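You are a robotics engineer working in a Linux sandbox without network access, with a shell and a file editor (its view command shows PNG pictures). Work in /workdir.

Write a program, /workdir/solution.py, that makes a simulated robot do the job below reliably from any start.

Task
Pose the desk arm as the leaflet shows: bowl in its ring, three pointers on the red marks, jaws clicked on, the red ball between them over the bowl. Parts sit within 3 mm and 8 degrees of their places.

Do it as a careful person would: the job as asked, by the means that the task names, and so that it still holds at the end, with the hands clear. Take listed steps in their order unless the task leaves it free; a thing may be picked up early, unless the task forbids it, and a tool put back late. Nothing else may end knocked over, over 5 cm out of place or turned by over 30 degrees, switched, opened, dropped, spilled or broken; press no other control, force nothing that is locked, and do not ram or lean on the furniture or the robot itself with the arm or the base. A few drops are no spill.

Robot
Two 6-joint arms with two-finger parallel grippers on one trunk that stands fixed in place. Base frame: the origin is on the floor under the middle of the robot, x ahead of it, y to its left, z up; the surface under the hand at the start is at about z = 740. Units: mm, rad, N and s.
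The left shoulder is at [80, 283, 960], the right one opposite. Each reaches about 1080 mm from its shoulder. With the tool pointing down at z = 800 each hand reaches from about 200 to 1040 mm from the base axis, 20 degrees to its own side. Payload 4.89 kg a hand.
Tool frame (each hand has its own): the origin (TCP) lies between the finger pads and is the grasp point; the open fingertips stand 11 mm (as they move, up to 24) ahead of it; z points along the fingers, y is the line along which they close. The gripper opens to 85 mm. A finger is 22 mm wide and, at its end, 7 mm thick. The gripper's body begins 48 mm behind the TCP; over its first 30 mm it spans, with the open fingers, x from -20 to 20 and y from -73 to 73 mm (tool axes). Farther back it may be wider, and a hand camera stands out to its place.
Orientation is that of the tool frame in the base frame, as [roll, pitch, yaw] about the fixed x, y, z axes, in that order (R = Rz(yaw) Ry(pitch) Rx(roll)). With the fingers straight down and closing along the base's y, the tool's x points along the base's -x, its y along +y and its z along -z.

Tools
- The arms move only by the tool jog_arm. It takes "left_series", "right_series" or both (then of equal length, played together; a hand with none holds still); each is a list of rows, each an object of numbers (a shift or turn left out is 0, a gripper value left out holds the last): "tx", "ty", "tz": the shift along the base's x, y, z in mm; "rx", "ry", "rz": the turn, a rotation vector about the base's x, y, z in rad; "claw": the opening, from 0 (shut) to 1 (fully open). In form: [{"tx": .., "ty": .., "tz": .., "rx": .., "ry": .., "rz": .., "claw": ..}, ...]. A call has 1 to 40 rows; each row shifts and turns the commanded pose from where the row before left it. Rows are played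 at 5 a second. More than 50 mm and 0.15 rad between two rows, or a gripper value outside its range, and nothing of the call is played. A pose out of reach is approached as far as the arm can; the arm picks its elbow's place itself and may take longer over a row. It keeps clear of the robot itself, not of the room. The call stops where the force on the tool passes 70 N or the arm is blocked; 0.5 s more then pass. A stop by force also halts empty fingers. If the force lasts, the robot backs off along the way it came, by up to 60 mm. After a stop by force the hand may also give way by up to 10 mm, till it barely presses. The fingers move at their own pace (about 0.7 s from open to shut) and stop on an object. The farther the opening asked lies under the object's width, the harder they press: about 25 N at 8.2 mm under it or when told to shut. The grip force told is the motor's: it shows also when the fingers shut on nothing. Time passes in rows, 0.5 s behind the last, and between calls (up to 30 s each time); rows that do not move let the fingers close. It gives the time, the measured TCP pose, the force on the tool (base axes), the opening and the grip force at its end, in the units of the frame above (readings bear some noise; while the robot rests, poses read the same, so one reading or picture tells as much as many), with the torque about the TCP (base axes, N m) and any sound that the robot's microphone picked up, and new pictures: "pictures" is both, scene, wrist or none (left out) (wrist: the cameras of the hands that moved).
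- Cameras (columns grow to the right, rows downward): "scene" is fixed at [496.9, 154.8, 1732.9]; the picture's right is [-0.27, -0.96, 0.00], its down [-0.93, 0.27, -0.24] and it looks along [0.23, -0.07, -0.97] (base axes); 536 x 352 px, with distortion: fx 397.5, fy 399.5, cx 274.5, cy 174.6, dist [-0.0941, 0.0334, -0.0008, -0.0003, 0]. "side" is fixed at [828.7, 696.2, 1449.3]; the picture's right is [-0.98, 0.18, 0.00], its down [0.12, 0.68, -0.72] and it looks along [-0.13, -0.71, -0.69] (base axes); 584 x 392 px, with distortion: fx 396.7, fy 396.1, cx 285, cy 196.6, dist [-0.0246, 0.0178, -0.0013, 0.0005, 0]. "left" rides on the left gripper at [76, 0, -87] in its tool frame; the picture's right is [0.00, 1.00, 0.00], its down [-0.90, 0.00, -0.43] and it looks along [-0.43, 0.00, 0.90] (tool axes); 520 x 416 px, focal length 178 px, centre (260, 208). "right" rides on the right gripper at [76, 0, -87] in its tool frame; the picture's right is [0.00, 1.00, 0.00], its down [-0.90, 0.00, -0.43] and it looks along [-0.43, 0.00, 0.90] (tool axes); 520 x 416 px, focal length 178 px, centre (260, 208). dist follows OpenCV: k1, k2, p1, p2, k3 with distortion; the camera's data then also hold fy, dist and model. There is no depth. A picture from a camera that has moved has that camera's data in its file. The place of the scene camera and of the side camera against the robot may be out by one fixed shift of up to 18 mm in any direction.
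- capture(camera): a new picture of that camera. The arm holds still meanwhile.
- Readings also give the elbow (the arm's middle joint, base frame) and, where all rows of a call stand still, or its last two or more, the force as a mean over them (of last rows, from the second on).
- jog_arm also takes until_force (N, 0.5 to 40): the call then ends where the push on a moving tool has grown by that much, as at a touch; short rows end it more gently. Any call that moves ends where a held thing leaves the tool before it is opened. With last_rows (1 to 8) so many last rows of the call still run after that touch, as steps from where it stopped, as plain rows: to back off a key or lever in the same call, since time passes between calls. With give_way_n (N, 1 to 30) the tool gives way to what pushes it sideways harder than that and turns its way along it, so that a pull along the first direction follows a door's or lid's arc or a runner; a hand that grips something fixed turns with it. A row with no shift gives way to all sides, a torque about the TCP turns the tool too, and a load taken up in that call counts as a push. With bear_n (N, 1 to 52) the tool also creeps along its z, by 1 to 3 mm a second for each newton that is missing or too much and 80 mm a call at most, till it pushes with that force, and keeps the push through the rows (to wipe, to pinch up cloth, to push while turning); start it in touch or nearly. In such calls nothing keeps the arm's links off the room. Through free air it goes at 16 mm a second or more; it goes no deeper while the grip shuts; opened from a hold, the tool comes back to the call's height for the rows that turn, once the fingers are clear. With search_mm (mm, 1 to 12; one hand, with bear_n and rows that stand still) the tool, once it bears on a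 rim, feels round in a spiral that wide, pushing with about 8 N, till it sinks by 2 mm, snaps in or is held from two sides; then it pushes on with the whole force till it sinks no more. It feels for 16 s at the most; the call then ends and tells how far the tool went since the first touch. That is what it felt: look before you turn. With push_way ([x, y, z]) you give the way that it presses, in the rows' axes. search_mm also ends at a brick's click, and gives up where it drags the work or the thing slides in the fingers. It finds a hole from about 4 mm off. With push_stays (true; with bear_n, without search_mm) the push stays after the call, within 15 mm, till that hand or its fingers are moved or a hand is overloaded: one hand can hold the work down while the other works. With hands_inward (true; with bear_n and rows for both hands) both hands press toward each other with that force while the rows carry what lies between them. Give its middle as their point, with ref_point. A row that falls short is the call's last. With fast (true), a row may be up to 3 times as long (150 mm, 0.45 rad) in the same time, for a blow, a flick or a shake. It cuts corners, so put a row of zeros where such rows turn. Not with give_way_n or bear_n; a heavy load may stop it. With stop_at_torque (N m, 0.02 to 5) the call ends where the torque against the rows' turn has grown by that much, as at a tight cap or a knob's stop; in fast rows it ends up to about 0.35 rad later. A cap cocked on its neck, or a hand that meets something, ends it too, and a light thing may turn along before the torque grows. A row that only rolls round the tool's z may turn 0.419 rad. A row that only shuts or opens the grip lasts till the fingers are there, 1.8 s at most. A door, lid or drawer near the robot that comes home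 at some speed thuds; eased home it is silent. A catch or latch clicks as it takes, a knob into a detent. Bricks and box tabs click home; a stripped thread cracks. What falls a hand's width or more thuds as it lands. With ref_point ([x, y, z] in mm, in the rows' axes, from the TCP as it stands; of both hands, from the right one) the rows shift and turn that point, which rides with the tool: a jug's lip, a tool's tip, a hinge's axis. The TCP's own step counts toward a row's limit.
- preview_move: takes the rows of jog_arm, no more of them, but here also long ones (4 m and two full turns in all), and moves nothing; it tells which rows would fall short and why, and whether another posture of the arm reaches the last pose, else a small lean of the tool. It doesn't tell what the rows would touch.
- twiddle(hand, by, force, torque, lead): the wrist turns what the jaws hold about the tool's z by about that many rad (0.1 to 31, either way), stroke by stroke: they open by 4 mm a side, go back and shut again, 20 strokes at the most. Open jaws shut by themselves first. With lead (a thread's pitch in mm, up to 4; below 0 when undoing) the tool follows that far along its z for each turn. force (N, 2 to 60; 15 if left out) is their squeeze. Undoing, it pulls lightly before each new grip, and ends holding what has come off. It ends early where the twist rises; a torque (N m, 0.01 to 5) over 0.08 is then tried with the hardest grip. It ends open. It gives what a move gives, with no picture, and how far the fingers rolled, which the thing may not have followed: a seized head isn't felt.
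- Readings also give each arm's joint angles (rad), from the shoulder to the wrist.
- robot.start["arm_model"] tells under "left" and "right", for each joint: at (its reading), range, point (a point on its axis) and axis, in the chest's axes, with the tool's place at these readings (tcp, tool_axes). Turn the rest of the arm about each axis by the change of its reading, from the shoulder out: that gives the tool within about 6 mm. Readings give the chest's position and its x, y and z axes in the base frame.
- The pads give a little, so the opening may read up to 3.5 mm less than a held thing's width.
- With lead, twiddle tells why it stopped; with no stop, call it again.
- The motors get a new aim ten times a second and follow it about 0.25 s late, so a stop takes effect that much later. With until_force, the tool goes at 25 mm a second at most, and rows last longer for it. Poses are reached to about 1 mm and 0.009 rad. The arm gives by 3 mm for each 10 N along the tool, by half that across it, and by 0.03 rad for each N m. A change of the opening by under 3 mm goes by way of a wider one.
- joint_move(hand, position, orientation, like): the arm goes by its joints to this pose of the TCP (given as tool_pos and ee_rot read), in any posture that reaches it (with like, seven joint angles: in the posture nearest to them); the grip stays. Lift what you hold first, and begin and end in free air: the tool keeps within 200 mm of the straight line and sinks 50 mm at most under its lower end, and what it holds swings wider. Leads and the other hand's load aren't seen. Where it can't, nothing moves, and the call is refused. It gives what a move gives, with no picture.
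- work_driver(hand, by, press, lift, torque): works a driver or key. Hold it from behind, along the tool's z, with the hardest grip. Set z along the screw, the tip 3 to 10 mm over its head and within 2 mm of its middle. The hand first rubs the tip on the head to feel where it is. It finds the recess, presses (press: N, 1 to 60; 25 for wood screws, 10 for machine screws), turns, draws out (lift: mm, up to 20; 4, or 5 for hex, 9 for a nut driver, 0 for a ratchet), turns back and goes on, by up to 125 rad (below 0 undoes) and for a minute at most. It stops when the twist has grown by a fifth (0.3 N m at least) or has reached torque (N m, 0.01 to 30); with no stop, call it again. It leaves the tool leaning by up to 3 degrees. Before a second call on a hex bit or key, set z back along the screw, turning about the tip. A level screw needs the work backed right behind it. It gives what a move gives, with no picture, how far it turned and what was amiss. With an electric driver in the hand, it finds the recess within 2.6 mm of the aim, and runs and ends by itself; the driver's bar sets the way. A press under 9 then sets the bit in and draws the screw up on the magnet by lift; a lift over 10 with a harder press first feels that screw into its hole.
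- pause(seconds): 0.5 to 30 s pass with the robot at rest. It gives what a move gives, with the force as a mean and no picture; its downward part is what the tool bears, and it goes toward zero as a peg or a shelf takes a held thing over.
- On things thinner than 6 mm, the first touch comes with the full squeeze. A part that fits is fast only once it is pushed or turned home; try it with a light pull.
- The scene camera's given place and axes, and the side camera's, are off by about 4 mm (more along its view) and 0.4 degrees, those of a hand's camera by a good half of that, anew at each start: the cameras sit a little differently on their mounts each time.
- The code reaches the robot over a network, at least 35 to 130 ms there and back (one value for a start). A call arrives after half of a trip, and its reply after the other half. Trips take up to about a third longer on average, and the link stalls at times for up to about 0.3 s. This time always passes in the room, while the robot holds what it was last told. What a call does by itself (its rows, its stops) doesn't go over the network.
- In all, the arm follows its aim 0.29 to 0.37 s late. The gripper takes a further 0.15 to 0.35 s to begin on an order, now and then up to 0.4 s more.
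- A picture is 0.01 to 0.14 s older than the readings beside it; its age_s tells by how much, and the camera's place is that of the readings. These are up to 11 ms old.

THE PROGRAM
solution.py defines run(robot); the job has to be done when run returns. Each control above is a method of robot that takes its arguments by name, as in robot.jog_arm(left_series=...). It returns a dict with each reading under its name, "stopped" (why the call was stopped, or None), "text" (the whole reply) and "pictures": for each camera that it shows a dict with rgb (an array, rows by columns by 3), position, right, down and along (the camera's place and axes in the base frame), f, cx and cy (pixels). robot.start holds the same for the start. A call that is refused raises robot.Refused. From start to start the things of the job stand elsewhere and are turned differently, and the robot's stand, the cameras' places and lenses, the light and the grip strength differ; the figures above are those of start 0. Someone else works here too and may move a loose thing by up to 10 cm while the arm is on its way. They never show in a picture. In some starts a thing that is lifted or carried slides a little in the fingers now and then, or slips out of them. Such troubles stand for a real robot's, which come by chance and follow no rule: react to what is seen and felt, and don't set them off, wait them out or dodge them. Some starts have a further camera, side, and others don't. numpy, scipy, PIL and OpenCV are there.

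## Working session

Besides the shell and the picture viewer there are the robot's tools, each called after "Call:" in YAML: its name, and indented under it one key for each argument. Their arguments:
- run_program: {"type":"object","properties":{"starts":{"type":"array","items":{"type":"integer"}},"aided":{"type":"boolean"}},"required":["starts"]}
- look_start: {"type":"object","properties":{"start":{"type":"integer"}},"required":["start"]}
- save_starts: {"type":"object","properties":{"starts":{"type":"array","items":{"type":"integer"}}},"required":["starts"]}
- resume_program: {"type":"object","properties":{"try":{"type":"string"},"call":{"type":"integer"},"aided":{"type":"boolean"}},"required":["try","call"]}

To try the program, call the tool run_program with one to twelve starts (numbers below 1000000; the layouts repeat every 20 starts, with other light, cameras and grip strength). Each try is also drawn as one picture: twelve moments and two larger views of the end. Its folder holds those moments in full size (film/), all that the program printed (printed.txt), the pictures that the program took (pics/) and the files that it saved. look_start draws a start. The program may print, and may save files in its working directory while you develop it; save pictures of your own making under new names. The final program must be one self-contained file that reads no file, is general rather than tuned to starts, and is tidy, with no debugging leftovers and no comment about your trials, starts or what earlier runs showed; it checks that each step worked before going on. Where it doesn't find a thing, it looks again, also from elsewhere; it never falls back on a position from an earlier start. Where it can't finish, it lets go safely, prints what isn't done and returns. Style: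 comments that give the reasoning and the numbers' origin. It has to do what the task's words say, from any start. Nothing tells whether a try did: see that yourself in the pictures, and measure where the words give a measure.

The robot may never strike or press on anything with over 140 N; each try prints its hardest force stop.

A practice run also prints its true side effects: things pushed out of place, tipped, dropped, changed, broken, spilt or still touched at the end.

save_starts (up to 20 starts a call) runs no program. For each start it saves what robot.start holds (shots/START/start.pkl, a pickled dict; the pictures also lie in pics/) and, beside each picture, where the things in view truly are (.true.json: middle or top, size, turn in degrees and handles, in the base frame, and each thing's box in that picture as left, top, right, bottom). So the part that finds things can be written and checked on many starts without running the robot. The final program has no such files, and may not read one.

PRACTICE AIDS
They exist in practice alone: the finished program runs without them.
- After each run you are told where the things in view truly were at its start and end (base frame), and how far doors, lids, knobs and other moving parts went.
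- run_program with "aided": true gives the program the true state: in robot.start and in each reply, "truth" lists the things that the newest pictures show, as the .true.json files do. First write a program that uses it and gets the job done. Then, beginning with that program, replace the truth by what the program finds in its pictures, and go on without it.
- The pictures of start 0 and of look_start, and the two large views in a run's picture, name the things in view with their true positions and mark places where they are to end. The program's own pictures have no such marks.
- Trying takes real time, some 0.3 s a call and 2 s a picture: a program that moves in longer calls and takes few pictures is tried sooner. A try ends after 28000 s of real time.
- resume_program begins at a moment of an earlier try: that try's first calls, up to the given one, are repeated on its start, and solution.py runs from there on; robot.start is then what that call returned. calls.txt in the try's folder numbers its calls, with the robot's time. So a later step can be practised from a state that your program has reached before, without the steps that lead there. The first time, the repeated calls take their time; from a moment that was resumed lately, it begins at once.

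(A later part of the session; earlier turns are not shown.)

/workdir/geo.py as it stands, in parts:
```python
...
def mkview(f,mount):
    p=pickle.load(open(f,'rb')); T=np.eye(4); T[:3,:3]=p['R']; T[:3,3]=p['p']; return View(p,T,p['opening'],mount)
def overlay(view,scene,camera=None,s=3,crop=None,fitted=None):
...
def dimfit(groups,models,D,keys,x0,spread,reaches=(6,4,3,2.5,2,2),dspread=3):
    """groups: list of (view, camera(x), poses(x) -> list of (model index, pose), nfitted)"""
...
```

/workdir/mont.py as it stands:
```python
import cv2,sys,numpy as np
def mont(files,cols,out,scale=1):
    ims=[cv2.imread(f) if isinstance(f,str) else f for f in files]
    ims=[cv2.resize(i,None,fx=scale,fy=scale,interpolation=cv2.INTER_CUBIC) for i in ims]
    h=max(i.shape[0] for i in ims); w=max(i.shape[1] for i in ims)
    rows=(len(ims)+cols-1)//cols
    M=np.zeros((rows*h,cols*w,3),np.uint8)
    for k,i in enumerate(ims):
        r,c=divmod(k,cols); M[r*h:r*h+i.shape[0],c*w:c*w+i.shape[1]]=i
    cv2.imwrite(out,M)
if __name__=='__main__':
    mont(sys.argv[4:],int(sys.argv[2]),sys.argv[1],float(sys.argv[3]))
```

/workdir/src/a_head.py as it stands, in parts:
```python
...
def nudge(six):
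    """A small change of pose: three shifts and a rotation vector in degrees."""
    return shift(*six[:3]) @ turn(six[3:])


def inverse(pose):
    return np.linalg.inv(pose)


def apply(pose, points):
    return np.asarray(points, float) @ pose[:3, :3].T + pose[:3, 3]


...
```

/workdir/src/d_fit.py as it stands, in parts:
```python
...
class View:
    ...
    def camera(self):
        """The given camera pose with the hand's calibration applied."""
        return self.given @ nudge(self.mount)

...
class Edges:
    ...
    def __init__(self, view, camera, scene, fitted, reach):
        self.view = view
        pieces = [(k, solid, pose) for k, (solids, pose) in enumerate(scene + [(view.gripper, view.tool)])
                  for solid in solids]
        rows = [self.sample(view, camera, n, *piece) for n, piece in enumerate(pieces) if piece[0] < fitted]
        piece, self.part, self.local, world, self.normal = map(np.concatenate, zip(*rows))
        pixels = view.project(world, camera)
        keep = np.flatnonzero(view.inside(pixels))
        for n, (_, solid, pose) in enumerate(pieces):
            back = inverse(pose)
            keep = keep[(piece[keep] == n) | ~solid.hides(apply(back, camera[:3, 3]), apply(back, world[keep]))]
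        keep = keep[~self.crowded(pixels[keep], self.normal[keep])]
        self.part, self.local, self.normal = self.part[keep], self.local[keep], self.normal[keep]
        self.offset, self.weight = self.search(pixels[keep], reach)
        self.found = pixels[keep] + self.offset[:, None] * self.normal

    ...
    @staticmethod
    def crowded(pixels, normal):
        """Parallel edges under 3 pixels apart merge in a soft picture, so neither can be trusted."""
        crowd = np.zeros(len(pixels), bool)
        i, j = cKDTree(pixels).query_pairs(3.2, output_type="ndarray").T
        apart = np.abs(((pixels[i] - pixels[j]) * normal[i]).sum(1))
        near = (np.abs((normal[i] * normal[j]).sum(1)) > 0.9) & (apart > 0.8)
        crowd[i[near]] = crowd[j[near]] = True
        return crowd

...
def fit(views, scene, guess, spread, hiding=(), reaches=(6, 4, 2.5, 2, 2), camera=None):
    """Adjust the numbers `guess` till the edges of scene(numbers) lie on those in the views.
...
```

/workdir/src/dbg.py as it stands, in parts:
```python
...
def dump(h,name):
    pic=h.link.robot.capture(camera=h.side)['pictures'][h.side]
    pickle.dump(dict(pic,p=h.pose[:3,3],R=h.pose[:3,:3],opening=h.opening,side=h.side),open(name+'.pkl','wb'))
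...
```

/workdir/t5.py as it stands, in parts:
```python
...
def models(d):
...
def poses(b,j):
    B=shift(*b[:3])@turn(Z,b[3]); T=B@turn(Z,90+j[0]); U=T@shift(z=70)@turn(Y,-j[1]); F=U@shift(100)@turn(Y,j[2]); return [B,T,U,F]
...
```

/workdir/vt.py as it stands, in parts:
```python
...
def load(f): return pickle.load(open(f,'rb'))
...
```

Call:
run_program:
  starts: [14,5,9]
  aided: true

```text
start 14: the program ran to its end; ended at 204 s after 134 calls; force stops 0; side effects: none; picture: runs/008_start14/film.png
truly, at the start (base frame, mm): target bowl middle [733.0, -291.0, 778.0], turned -9.0 degrees; red trial ball middle [715.0, 205.0, 758.0], turned 90.0 degrees; orange jaw middle [447.0, 129.0, 748.0], turned 104.0 degrees; white jaw middle [584.0, 174.0, 748.0], turned 120.0 degrees; arm turntable middle [614.0, -155.0, 794.0], turned to -30.0 degrees (shut -60.0, open 75.0); upper arm link middle [651.0, -91.0, 810.0], turned to -0.0 degrees (shut -5.0, open 100.0); forearm link middle [692.0, -21.0, 809.0], turned to 0.0 degrees (shut -20.0, open 90.0); green trial ball middle [715.0, 255.0, 758.0], turned 90.0 degrees; yellow trial ball middle [715.0, 155.0, 758.0], turned 90.0 degrees; green bus lead middle [603.0, 500.0, 743.0]; green bus plug middle [704.0, 474.0, 747.0], turned -90.0 degrees; green bus plug middle [704.0, 526.0, 747.0], turned -90.0 degrees
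truly, at the end (base frame, mm): target bowl middle [733.0, -291.0, 778.0], turned -9.0 degrees; red trial ball middle [715.0, 205.0, 758.0], turned 90.0 degrees; orange jaw middle [447.0, 129.0, 748.0], turned 104.0 degrees; white jaw middle [584.0, 174.0, 748.0], turned 120.0 degrees; green bus lead middle [603.0, 500.0, 743.0]; white bus lead middle [603.0, 630.0, 743.0]; green bus plug middle [704.0, 474.0, 747.0], turned -90.0 degrees; green bus plug middle [704.0, 526.0, 747.0], turned -90.0 degrees; arm turntable middle [614.0, -155.0, 794.0], turned to -30.0 degrees (shut -60.0, open 75.0); white bus plug middle [704.0, 604.0, 747.0], turned -90.0 degrees; green trial ball middle [715.0, 255.0, 758.0], turned 90.0 degrees; white bus plug middle [704.0, 656.0, 747.0], turned -90.0 degrees
truly, parts that move: arm turntable turns from -60 (shut) to 75 (open) degrees: -30 at the start, -30 to -30 on the way, -30 at the end; upper arm link turns from -5 (shut) to 100 (open) degrees: -0 at the start, -0 to -0 on the way, -0 at the end; forearm link turns from -20 (shut) to 90 (open) degrees: 0 at the start, 0 to 0 on the way, 0 at the end
dict_keys(['stopped', 'text', 'taken', 'truth', 'pictures'])

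start 5: the program ran to its end; ended at 200 s after 134 calls; force stops 0; side effects: none; picture: runs/008_start5/film.png
truly, at the start (base frame, mm): target bowl middle [657.0, -248.0, 778.0], turned 80.0 degrees; red trial ball middle [765.0, 305.0, 758.0], turned 90.0 degrees; orange jaw middle [604.0, 312.0, 748.0], turned 111.0 degrees; white jaw middle [683.0, 260.0, 748.0], turned 122.0 degrees; arm turntable middle [664.0, -55.0, 794.0], turned to -30.0 degrees (shut -60.0, open 75.0); upper arm link middle [701.0, 9.0, 810.0], turned to -0.0 degrees (shut -5.0, open 100.0); forearm link middle [742.0, 79.0, 809.0], turned to 0.0 degrees (shut -20.0, open 90.0); green trial ball middle [765.0, 355.0, 758.0], turned 90.0 degrees; yellow trial ball middle [765.0, 255.0, 758.0], turned 90.0 degrees; green bus lead middle [653.0, 600.0, 743.0]
truly, at the end (base frame, mm): target bowl middle [657.0, -248.0, 778.0], turned 80.0 degrees; red trial ball middle [765.0, 305.0, 758.0], turned 90.0 degrees; orange jaw middle [604.0, 312.0, 748.0], turned 111.0 degrees; white jaw middle [683.0, 260.0, 748.0], turned 122.0 degrees; green bus lead middle [653.0, 600.0, 743.0]; green trial ball middle [765.0, 355.0, 758.0], turned 90.0 degrees; green bus plug middle [754.0, 574.0, 747.0], turned -90.0 degrees
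truly, parts that move: arm turntable turns from -60 (shut) to 75 (open) degrees: -30 at the start, -30 to -30 on the way, -30 at the end; upper arm link turns from -5 (shut) to 100 (open) degrees: -0 at the start, -0 to -0 on the way, -0 at the end; forearm link turns from -20 (shut) to 90 (open) degrees: 0 at the start, 0 to 0 on the way, 0 at the end
dict_keys(['stopped', 'text', 'taken', 'truth', 'pictures'])

start 9: the program ran to its end; ended at 197 s after 131 calls; force stops 0; side effects: none; picture: runs/008_start9/film.png
truly, at the start (base frame, mm): target bowl middle [718.0, -199.0, 778.0], turned -103.0 degrees; red trial ball middle [815.0, 355.0, 758.0], turned 90.0 degrees; orange jaw middle [659.0, 362.0, 748.0], turned 105.0 degrees; white jaw middle [743.0, 327.0, 748.0], turned 108.0 degrees; arm turntable middle [714.0, -5.0, 794.0], turned to -30.0 degrees (shut -60.0, open 75.0); upper arm link middle [751.0, 59.0, 810.0], turned to -0.0 degrees (shut -5.0, open 100.0); forearm link middle [792.0, 129.0, 809.0], turned to 0.0 degrees (shut -20.0, open 90.0); green trial ball middle [815.0, 405.0, 758.0], turned 90.0 degrees; yellow trial ball middle [815.0, 305.0, 758.0], turned 90.0 degrees
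truly, at the end (base frame, mm): target bowl middle [718.0, -199.0, 778.0], turned -103.0 degrees; red trial ball middle [815.0, 355.0, 758.0], turned 90.0 degrees; orange jaw middle [659.0, 362.0, 748.0], turned 105.0 degrees; white jaw middle [743.0, 327.0, 748.0], turned 108.0 degrees; green bus lead middle [703.0, 650.0, 743.0]
truly, parts that move: arm turntable turns from -60 (shut) to 75 (open) degrees: -30 at the start, -30 to -30 on the way, -30 at the end; upper arm link turns from -5 (shut) to 100 (open) degrees: -0 at the start, -0 to -0 on the way, -0 at the end; forearm link turns from -20 (shut) to 90 (open) degrees: 0 at the start, 0 to 0 on the way, 0 at the end
], 'now': -30.0, 'shut_open': [-60.0, 75.0]}, {'name': 'yellow trial ball', 'centre': [815.0, 305.0, 758.0], 'size': [26.0, 26.0, 26.0], 'yaw': 90.0, 'tilt': 0, 'foot_top_z': [744.0, 771.0]}, {'name': 'green trial ball', 'centre': [815.0, 405.0, 758.0], 'size': [26.0, 26.0, 26.0], 'yaw': 90.0, 'tilt': 0, 'foot_top_z': [744.0, 771.0]}, {'name': 'leaflet', 'centre': [1010.0, 284.0, 873.0], 'size': [420.0, 193.0, 265.0], 'yaw': -89.0, 'tilt': 0, 'foot_top_z': [740.0, 1005.0]}, {'name': 'green bus lead', 'centre': [703.0, 650.0, 743.0], 'corners': [[642.0, 671.0, 742.0], [639.0, 638.0, 742.0], [781.0, 624.0, 747.0], [781.0, 676.0, 747.0]], 'top_z': 748.0}], 'pictures': {}}
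rring {'stopped': None, 'text': 'every row is in reach', 'every row is in reach': '', 'truth': [{'name': 'target bowl', 'centre': [718.0, -199.0, 778.0], 'size': [134.0, 131.0, 77.0], 'yaw': -103.0, 'tilt': 0, 'foot_top_z': [740.0, 817.0]}, {'name': 'red trial ball', 'centre': [815.0, 355.0, 758.0], 'size': [26.0, 26.0, 26.0], 'yaw': 90.0, 'tilt': 0, 'foot_top_z': [744.0, 771.0]}, {'name': 'orange jaw', 'centre': [659.0, 362.0, 748.0], 'size': [64.0, 50.0, 16.0], 'yaw': 105.0, 'tilt': 0, 'foot_top_z': [740.0, 756.0]}, {'name': 'white jaw', 'centre': [743.0, 327.0, 748.0], 'size': [66.0, 44.0, 16.0], 'yaw': 108.0, 'tilt': 0, 'foot_top_z': [740.0, 756.0]}, {'name': 'forearm link', 'centre': [792.0, 129.0, 809.0], 'moves': 'turns', 'axis': [-0.87, 0.5, 0.0], 'pivot': [765.0, 82.0, 810.0], 'now': 0.0, 'shut_open': [-20.0, 90.0]}, {'name': 'upper arm link', 'centre': [751.0, 59.0, 810.0], 'moves': 'turns', 'axis': [0.87, -0.5, 0.0], 'pivot': [715.0, -5.0, 810.0], 'now': -0.0, 'shut_open': [-5.0, 100.0]}, {'name': 'arm turntable', 'centre': [714.0, -5.0, 794.0], 'moves': 'turns', 'axis': [0.0, 0.0, 1.0], 'pivot': [715.0, -5.0, 773.0], 'now': -30.0, 'shut_open': [-60.0, 75.0]}, {'name': 'yellow trial ball', 'centre': [815.0, 305.0, 758.0], 'size': [26.0, 26.0, 26.0], 'yaw': 90.0, 'tilt': 0, 'foot_top_z': [744.0, 771.0]}, {'name': 'green trial ball', 'centre': [815.0, 405.0, 758.0], 'size': [26.0, 26.0, 26.0], 'yaw': 90.0, 'tilt': 0, 'foot_top_z': [744.0, 771.0]}, {'name': 'leaflet', 'centre': [1010.0, 284.0, 873.0], 'size': [420.0, 193.0, 265.0], 'yaw': -89.0, 'tilt': 0, 'foot_top_z': [740.0, 1005.0]}, {'name': 'green bus lead', 'centre': [703.0, 650.0, 743.0], 'corners': [[642.0, 671.0, 742.0], [639.0, 638.0, 742.0], [781.0, 624.0, 747.0], [781.0, 676.0, 747.0]], 'top_z': 748.0}],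 'pictures': {}}
```

```bash
cd /workdir; cat > t7.py <<'E'
__name__='x'; exec(open('t5.py').read())
import glob
D=pickle.load(open('D1.pkl','rb'))
piv={14:(615,-155),5:(665,-55),9:(715,-5)}
G=[];k=0;VV={}
for s in piv:
    for h in 'rl':
        for f in sorted(glob.glob(f'runs/008_start{s}/{h}[bc]*.pkl')+glob.glob(f'runs/008_start{s}/{h}ring.pkl')):
            v=mkview(f,np.zeros(6))
            G.append((v,lambda n,v=v,k=k:v.given@nudge(n[6*k:6*k+6]),lambda n,s=s:list(enumerate(poses([*piv[s],740,0],[-30,0,0]))),4))
        print(s,h,(inverse(v.tool)@v.given)[:3,3],Rotation.from_matrix((inverse(v.tool)@v.given)[:3,:3]).as_euler('xyz',True))
        VV[k]=v; k+=1
x,D=dimfit(G,models,D,[k for k in D if k not in('u1',)],[0]*36,([3]*3+[.5]*3)*6,reaches=(5,3,2,2))
for k,v in VV.items():
    M=inverse(v.tool)@v.given@nudge(x[6*k:6*k+6]); print(x[6*k:6*k+6],M[:3,3],Rotation.from_matrix(M[:3,:3]).as_euler('xyz',True))
pickle.dump((D,x),open('D2.pkl','wb'))
E
time python3 t7.py
```

```text
14 r [ 74.82  -0.33 -87.65] [-25.5   -0.02  89.94]
14 l [ 76.14  -0.39 -86.73] [-25.55  -0.06  89.98]
5 r [ 75.7    0.67 -88.2 ] [-25.46   0.06  89.96]
5 l [ 75.64  -0.07 -86.93] [-25.48   0.02  90.07]
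9 r [ 74.88   0.05 -87.42] [-25.44   0.03  89.99]
9 l [ 75.57  -0.53 -86.95] [-25.41   0.09  89.98]
5 hit 0.364 med 0.708
3 hit 0.475 med 0.482
2 hit 0.509 med 0.432
2 hit 0.538 med 0.407
[-0.08 -0.13 -4.71  0.04 -0.09  0.16 -2.19  0.72 -2.46  0.64  0.17  0.02  1.86 -1.3   1.46  0.25  0.38  0.2   0.8   1.45  0.73 -0.13 -0.02 -0.13  0.85 -1.75 -1.71 -0.19
 -0.03 -0.06  0.31  0.01  1.78 -0.23 -0.29  0.26]
px0=-106.91, px1=128.43, py0=-71.21, py1=251.40, pz=8.39, rx=-51.21, ry=191.94, ro=47.62, ri=40.97, rz=11.21, dr=57.91, dz=31.64, mt=43.97, mf=55.93, mw=12.72, tr=32.82, tz=39.29, pt=45.50, pw=9.07, ptz=35.93, b2a=16.01, b2l=15.44, b2z=83.42, sr=30.12, sl0=16.15, sl1=16.81, ul0=18.00, ul1=20.86, ur=11.80, b3a0=45.24, b3a1=113.33, b3l=17.74, b3z=13.32, el0=21.25, el1=22.30, fl0=23.05, fl1=25.88, f1=55.03, b4a0=36.41, b4a1=71.73, b4l=22.54, b4z=13.12, la=97.42, ll=29.75, lz=-7.32, lz0=-12.22, pa=85.82, pl=18.98, ph=3.88, pz1=3.66, qt=23.46, qw=10.15, kt=22.57?, kf=30.18, kw=7.12
[-0.08 -0.13 -4.71  0.04 -0.09  0.16] [ 76.97  -0.41 -91.84] [-25.46  -0.03  90.13]
[-2.19  0.72 -2.46  0.64  0.17  0.02] [ 76.55  -2.58 -89.27] [-24.91   0.11  89.93]
[ 1.86 -1.3   1.46  0.25  0.38  0.2 ] [ 76.25   2.53 -86.33] [-25.21   0.49  89.98]
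[ 0.8   1.45  0.73 -0.13 -0.02 -0.13] [ 74.02   0.73 -86.89] [-25.61  -0.06  89.97]
[ 0.85 -1.75 -1.71 -0.19 -0.03 -0.06] [ 77.19   0.9  -88.21] [-25.63  -0.02  89.95]
[ 0.31  0.01  1.78 -0.23 -0.29  0.26] [ 74.81  -0.22 -85.35] [-25.63  -0.06  90.34]
real	0m57.751s
user	0m58.532s
sys	0m0.998s
```

```bash
cd /workdir; cat > t8.py <<'E'
__name__='x'; exec(open('t5.py').read())
import glob
D,X0=pickle.load(open('D2.pkl','rb')); M=models(D)
piv={14:(615,-155),5:(665,-55),9:(715,-5)}
k=0; ims=[]
for s in piv:
    for h in 'rl':
      if k in (0,1,5):
        for f in sorted(glob.glob(f'runs/008_start{s}/{h}[bc]*.pkl')):
            v=mkview(f,X0[6*k:6*k+6])
            n,q=fit([v],lambda n:list(zip(M,poses([*piv[s],740,0],[-30,0,0]))),[0]*6,[3]*3+[1]*3,camera=lambda v,n:v.camera@nudge(n),reaches=(4,2,2))
            c=np.array([*piv[s],800])+[30,70,0]
            d=apply(v.camera@inverse(v.camera@nudge(n)),c)-c
            print(s,f.split('/')[-1],n,round(q,2),'world err',d)
            if k==1 and f[-8:] in ('/lb0.pkl','lc60.pkl'): ims.append(overlay(v,list(zip(M,poses([*piv[s],740,0],[-30,0,0]))),s=2,crop=(30,0,490,260)))
      k+=1
mont(ims,2,'v/m.png')
E
time python3 t8.py
```

```text
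14 rb-120.pkl [-1.87  1.16 -0.72  0.21  0.17  0.06] 0.94 world err [ 1.06 -0.66 -1.19]
14 rb-60.pkl [-1.48 -0.77 -1.43 -0.    0.09  0.07] 0.92 world err [ 1.7  -0.83 -0.48]
14 rb0.pkl [-0.87 -0.56 -1.7  -0.01  0.16  0.1 ] 0.93 world err [ 1.55  0.19 -0.76]
14 rb120.pkl [ 0.07  0.09 -1.17 -0.16  0.01  0.02] 0.94 world err [ 0.21 -0.06 -1.02]
14 rb60.pkl [-0.34 -0.74 -1.48 -0.15  0.19  0.07] 0.96 world err [ 0.85  0.72 -0.62]
14 rc-120.pkl [-1.64 -0.69 -0.91 -0.3   0.08  0.03] 0.95 world err [ 1.13 -0.85 -0.86]
14 rc-60.pkl [-1.53 -0.95 -1.56 -0.15  0.07  0.04] 0.89 world err [ 1.84 -0.6  -0.16]
14 rc0.pkl [-1.19 -0.79 -2.02 -0.02  0.22  0.04] 0.88 world err [ 1.94  0.71 -0.21]
14 rc120.pkl [-0.57  0.23 -0.84 -0.07  0.2   0.09] 0.91 world err [ 0.06 -0.01 -1.06]
14 rc60.pkl [ 0.33 -0.31 -1.65  0.01 -0.02  0.08] 0.94 world err [ 1.2   1.16 -0.56]
14 lb-120.pkl [ 0.16 -2.31 -2.15 -0.42 -0.11  0.1 ] 0.97 world err [-0.66 -1.29 -1.01]
14 lb-60.pkl [ 0.93 -2.74 -1.75 -0.54 -0.25  0.01] 0.94 world err [ 0.65 -1.18 -0.3 ]
14 lb0.pkl [ 0.4  -2.09 -1.72 -0.5  -0.15  0.09] 0.95 world err [ 1.11  0.04 -0.63]
14 lb120.pkl [-0.02 -2.53 -2.13 -0.57 -0.21  0.06] 0.96 world err [-1.07  0.78 -0.63]
14 lb60.pkl [ 0.   -2.92 -2.22 -0.76 -0.12  0.05] 0.95 world err [ 0.33  1.21 -0.53]
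14 lc-120.pkl [ 0.42 -2.76 -2.09 -0.56 -0.24  0.05] 0.93 world err [-0.67 -1.77 -1.42]
14 lc-60.pkl [ 0.46 -2.91 -1.94 -0.67 -0.15  0.09] 0.95 world err [ 0.8  -1.62  0.26]
14 lc0.pkl [-1.35  0.39 -0.31  0.51  0.68 -0.19] 0.61 world err [0.69 0.43 0.03]
14 lc120.pkl [-0.62 -1.95 -1.83 -0.37 -0.1   0.13] 0.91 world err [-1.24  0.85 -0.68]
14 lc60.pkl [ 0.02 -2.16 -1.76 -0.55 -0.25  0.18] 0.92 world err [0.62 1.14 0.75]
9 lb-120.pkl [-0.35  0.02  0.18  0.08  0.11  0.08] 0.97 world err [-0.18 -0.08  0.1 ]
9 lb-60.pkl [ 0.08 -0.11 -0.23 -0.05 -0.06  0.08] 0.94 world err [ 0.07 -0.02 -0.18]
9 lb0.pkl [ 0.38 -0.27 -0.1  -0.11 -0.06 -0.03] 0.96 world err [-0.09 -0.13 -0.08]
9 lb120.pkl [ 0.09  0.26 -0.17  0.04 -0.13 -0.02] 0.96 world err [-0.27 -0.18 -0.3 ]
9 lb60.pkl [ 0.57 -0.32 -0.06 -0.1  -0.1  -0.13] 0.94 world err [ 0.03 -0.11 -0.02]
9 lc-120.pkl [-0.03 -1.2  -0.32 -0.23  0.01  0.01] 0.95 world err [-0.31 -0.52 -0.03]
9 lc-60.pkl [-0.04 -0.96 -0.22 -0.32  0.    0.07] 0.93 world err [-0.04  0.    0.21]
9 lc0.pkl [ 0.12 -0.7  -0.29 -0.32 -0.04 -0.09] 0.93 world err [-0.13  0.1   0.17]
9 lc120.pkl [-0.44  0.13  0.03  0.01  0.1   0.04] 0.93 world err [-0.08 -0.16 -0.15]
9 lc60.pkl [ 0.23  0.14  0.11  0.04 -0.16  0.03] 0.91 world err [ 0.01 -0.12 -0.05]
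real	0m6.301s
user	0m6.343s
sys	0m0.128s
```

View /workdir/v/m.png

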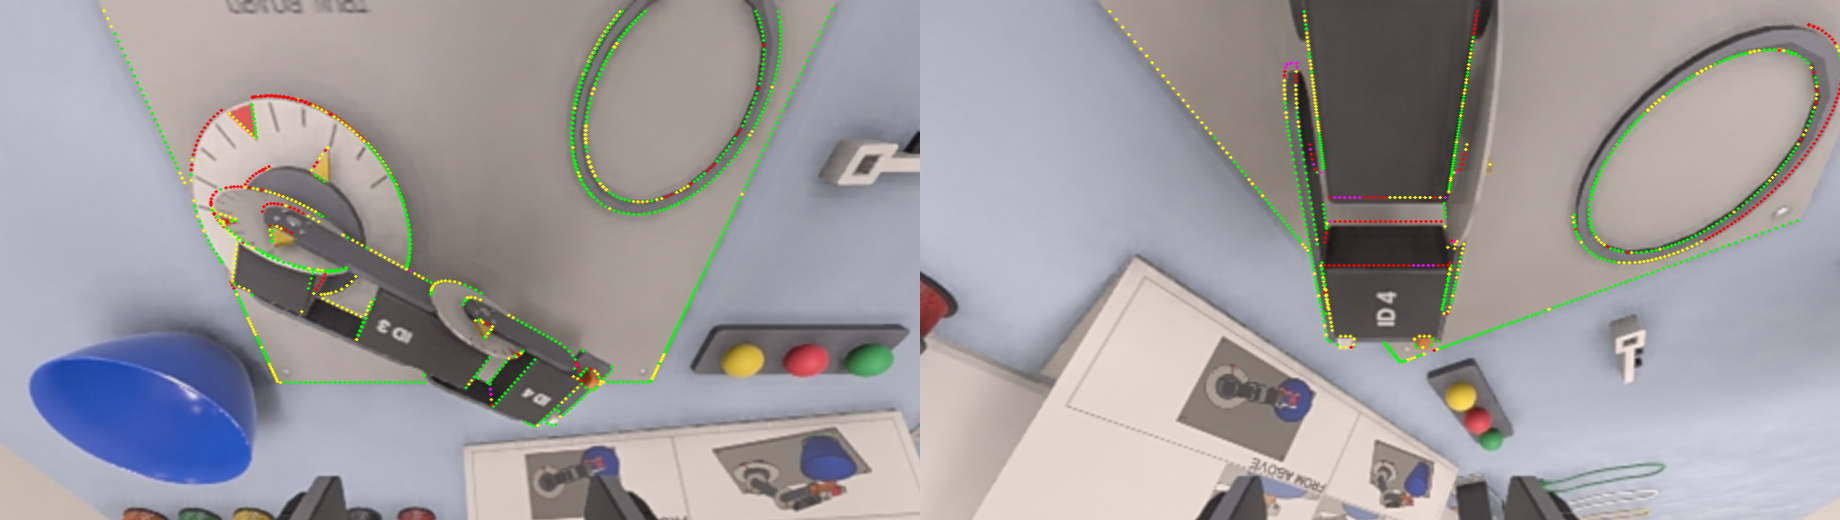

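```bash
cd /workdir; python3 - <<'E'
s=open('src/d_fit.py').read()
s=s.replace("self.crowded(pixels[keep], self.normal[keep])]","self.crowded(pixels[keep], self.normal[keep], max(3.2, reach))]")
s=s.replace('''def crowded(pixels, normal):
        """Parallel edges under 3 pixels apart merge in a soft picture, so neither can be trusted."""''','''def crowded(pixels, normal, radius):
        """Parallel edges within the search's reach get mixed up, and under 3 pixels apart they merge."""''')
s=s.replace("query_pairs(3.2,","query_pairs(radius,")
open('src/d_fit.py','w').write(s)
E
cat > t7.py <<'E'
__name__='x'; exec(open('t5.py').read())
import glob
D,_=pickle.load(open('D2.pkl','rb')); M=models(D)
piv={14:(615,-155),5:(665,-55),9:(715,-5)}
G=[];k=0;VV={};x0=[]
for s in piv:
    for h in 'rl':
        V=[mkview(f,np.zeros(6)) for f in sorted(glob.glob(f'runs/008_start{s}/{h}[bc]*.pkl')+glob.glob(f'runs/008_start{s}/{h}ring.pkl'))]
        n,q=fit(V,lambda n:list(zip(M,poses([*piv[s],740,0],[-30,0,0]))),[0]*6,[3]*3+[1]*3,camera=lambda v,n:v.camera@nudge(n),reaches=(12,8,6,4,3,2,2))
        print(n,q); x0+=list(n)
        for v in V:
            G.append((v,lambda n,v=v,k=k:v.given@nudge(n[6*k:6*k+6]),lambda n,s=s:list(enumerate(poses([*piv[s],740,0],[-30,0,0]))),4))
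        VV[k]=v; k+=1
x,D=dimfit(G,models,D,[k for k in D if k not in('u1',)],x0,([3]*3+[.5]*3)*6,reaches=(3,3,2,2,2))
for k,v in VV.items():
    M=inverse(v.tool)@v.given@nudge(x[6*k:6*k+6]); print(x[6*k:6*k+6],M[:3,3],Rotation.from_matrix(M[:3,:3]).as_euler('xyz',True))
pickle.dump((D,x),open('D3.pkl','wb'))
E
time python3 t7.py
```

```text
[ 0.28 -0.18 -6.09  0.02 -0.23  0.33] 0.7342061893426113
[-2.2  -1.86 -4.46  0.06  0.09  0.05] 0.9156405072596949
[ 3.66 -2.13  0.94  0.08  0.05  0.08] 0.8051254188173503
[ 0.83  1.44  0.74 -0.13 -0.03 -0.13] 0.861531449407475
[ 0.84 -1.73 -1.71 -0.19 -0.02 -0.05] 0.8618054656132625
[ 0.3   0.01  1.78 -0.23 -0.28  0.26] 0.9253202507495231
3 hit 0.607 med 0.375
3 hit 0.607 med 0.375
2 hit 0.616 med 0.36
2 hit 0.619 med 0.357
2 hit 0.618 med 0.357
[ 0.26 -0.23 -5.8   0.01 -0.24  0.35 -2.2  -1.94 -4.4   0.06  0.09  0.04  3.64 -2.04  0.9   0.09  0.05  0.1   0.79  1.44  0.76 -0.13 -0.02 -0.11  0.77 -1.56 -1.86 -0.17
 -0.01 -0.02  0.27  0.    1.79 -0.22 -0.28  0.26]
px0=-107.01, px1=128.60, py0=-71.54, py1=251.44, pz=8.13, rx=-51.26, ry=192.07, ro=47.79, ri=40.84, rz=10.50, dr=57.95, dz=31.55, mt=44.08, mf=56.62, mw=13.26, tr=32.89, tz=39.36, pt=45.57, pw=9.19, ptz=35.88, b2a=16.04, b2l=15.57, b2z=83.35, sr=30.07, sl0=15.95, sl1=17.09, ul0=18.03, ul1=20.94, ur=11.79, b3a0=45.18, b3a1=113.30, b3l=17.69, b3z=13.37, el0=21.27, el1=22.36, fl0=23.05, fl1=25.94, f1=54.87, b4a0=36.26, b4a1=71.78, b4l=22.55, b4z=13.04, la=97.35, ll=29.80, lz=-7.35, lz0=-12.26, pa=85.70, pl=18.97, ph=3.89, pz1=3.54, qt=23.44, qw=10.04, kt=21.39?, kf=29.93, kw=6.42
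[ 0.26 -0.23 -5.8   0.01 -0.24  0.35] [ 77.53  -0.07 -92.79] [-25.49  -0.09  90.36]
[-2.2  -1.94 -4.4   0.06  0.09  0.04] [ 79.79  -2.58 -89.87] [-25.49   0.03  89.98]
[ 3.64 -2.04  0.9   0.09  0.05  0.1 ] [ 77.16   4.31 -86.52] [-25.37   0.15  90.03]
[ 0.79  1.44  0.76 -0.13 -0.02 -0.11] [ 74.02   0.72 -86.86] [-25.61  -0.05  89.98]
[ 0.77 -1.56 -1.86 -0.17 -0.01 -0.02] [ 77.09   0.82 -88.43] [-25.61   0.01  89.98]
[ 0.27  0.    1.79 -0.22 -0.28  0.26] [ 74.8   -0.26 -85.34] [-25.63  -0.05  90.34]
real	1m55.324s
user	1m56.247s
sys	0m1.033s
```

```bash
cd /workdir; sed -i 's/D2.pkl/D3.pkl/; s/if k in (0,1,5)/if k in (0,1,2,4)/; s/if k==1 and f\[-8:\] in (.*)): ims/if k in (0,4) and f[-7:] in ("rb0.pkl","rc0.pkl"): ims/' t8.py; sed -i 's/if k==1 and .*: ims/if k in (0,4) and f[-7:] in ("rb0.pkl","rc0.pkl"): ims/' t8.py; python3 t8.py | cut -c1-110
```

```text
14 rb-120.pkl [-2.09  1.56  0.45  0.31  0.3  -0.14] 0.95 world err [ 1.32 -0.34 -0.32]
14 rb-60.pkl [-1.6  -0.51 -0.15  0.08  0.22 -0.22] 0.9 world err [ 1.25 -0.18  0.41]
14 rb0.pkl [-1.18  0.03 -0.48  0.16  0.32 -0.12] 0.95 world err [ 0.75  0.13 -0.03]
14 rb120.pkl [-0.28  0.29 -0.05 -0.1   0.18 -0.16] 0.94 world err [ 0.26 -0.55 -0.12]
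14 rb60.pkl [-0.58 -0.37 -0.36 -0.05  0.32 -0.12] 0.96 world err [0.36 0.02 0.02]
14 rc-120.pkl [-1.81  0.37 -0.05  0.01  0.17 -0.17] 0.9 world err [ 1.31 -0.39 -0.19]
14 rc-60.pkl [-2.   -0.97 -0.5  -0.16  0.23 -0.12] 0.89 world err [1.42 0.5  0.31]
14 rc0.pkl [-1.55 -0.83 -0.98 -0.02  0.4  -0.19] 0.86 world err [0.82 1.12 0.25]
14 rc120.pkl [-0.7   0.35  0.18 -0.02  0.3  -0.09] 0.91 world err [-0.01 -0.27 -0.21]
14 rc60.pkl [ 0.13 -0.34 -0.44  0.04  0.07 -0.14] 0.93 world err [0.31 0.59 0.1 ]
14 lb-120.pkl [ 0.12  0.33 -0.33  0.15 -0.02  0.09] 0.98 world err [-0.31 -0.18 -0.43]
14 lb-60.pkl [ 1.1  -0.04  0.26  0.05 -0.18 -0.09] 0.93 world err [-0.29 -0.17  0.34]
14 lb0.pkl [ 0.46  0.58  0.13  0.1  -0.07  0.04] 0.96 world err [-0.17 -0.26 -0.16]
14 lb120.pkl [-0.12  0.17 -0.22  0.03 -0.1   0.06] 0.96 world err [-0.28 -0.1  -0.29]
14 lb60.pkl [ 0.09 -0.05 -0.31 -0.12 -0.06  0.03] 0.96 world err [-0.1  -0.08 -0.36]
14 lc-120.pkl [ 0.35 -0.51 -0.38 -0.07 -0.13  0.02] 0.91 world err [-0.21 -0.4  -0.21]
14 lc-60.pkl [ 0.32 -0.38 -0.06 -0.14 -0.06  0.1 ] 0.95 world err [-0.21 -0.16  0.09]
14 lc0.pkl [ 0.4   0.1   0.11 -0.03 -0.09 -0.01] 0.93 world err [-0.16 -0.22 -0.11]
14 lc120.pkl [-0.58 -0.14 -0.06  0.01 -0.    0.13] 0.93 world err [-0.37 -0.17 -0.05]
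14 lc60.pkl [-0.01  0.57  0.16  0.07 -0.13  0.12] 0.88 world err [-0.15 -0.26 -0.4 ]
5 rb-120.pkl [-0.12  1.83  1.08  0.25  0.08  0.04] 0.95 world err [0.47 1.19 0.18]
5 rb-60.pkl [-0.1   0.11  1.14 -0.   -0.08 -0.13] 0.88 world err [-0.    1.01  0.73]
5 rb0.pkl [-0.8  -0.5   0.2  -0.02  0.04  0.  ] 0.95 world err [0.13 0.66 0.47]
5 rb120.pkl [ 1.09 -1.06  0.09 -0.1  -0.11 -0.05] 0.95 world err [0.3  0.85 0.56]
5 rb60.pkl [-0.26 -1.29 -0.64 -0.16  0.01 -0.04] 0.94 world err [0.18 0.86 0.27]
5 rc-120.pkl [ 0.25  0.67  0.76 -0.07 -0.05 -0.03] 0.91 world err [0.48 1.02 0.31]
5 rc-60.pkl [-0.71 -1.16  0.92 -0.29 -0.07  0.02] 0.88 world err [0.36 1.12 0.93]
5 rc0.pkl [-0.87 -0.82  0.06 -0.09  0.12 -0.06] 0.9 world err [0.04 0.77 0.68]
5 rc120.pkl [ 0.68 -0.56  0.2  -0.06 -0.01  0.01] 0.91 world err [0.48 0.55 0.44]
5 rc60.pkl [ 0.2  -0.95 -0.9  -0.12 -0.07  0.01] 0.82 world err [0.58 0.79 0.35]
9 rb-120.pkl [-0.32  2.04  1.22  0.3   0.14  0.13] 0.96 world err [0.4  1.31 0.18]
9 rb-60.pkl [ 0.05  0.4   0.94  0.08 -0.08 -0.08] 0.94 world err [-0.07  0.77  0.53]
9 rb0.pkl [-0.46  0.15  0.32  0.12 -0.03 -0.  ] 0.97 world err [0.06 0.56 0.32]
9 rb120.pkl [ 0.99  0.24  0.29  0.19 -0.11  0.03] 0.96 world err [0.45 0.65 0.07]
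9 rb60.pkl [ 0.06 -1.05 -0.16 -0.06 -0.02 -0.07] 0.98 world err [0.24 0.6  0.54]
9 rc-120.pkl [0.26 0.73 0.92 0.05 0.   0.04] 0.92 world err [0.22 0.92 0.57]
9 rc0.pkl [-0.77 -0.3   0.32  0.11  0.04 -0.02] 0.93 world err [0.08 0.72 0.5 ]
9 rc60.pkl [ 0.27 -0.45  0.04  0.01 -0.17 -0.02] 0.9 world err [0.08 0.16 0.43]
```

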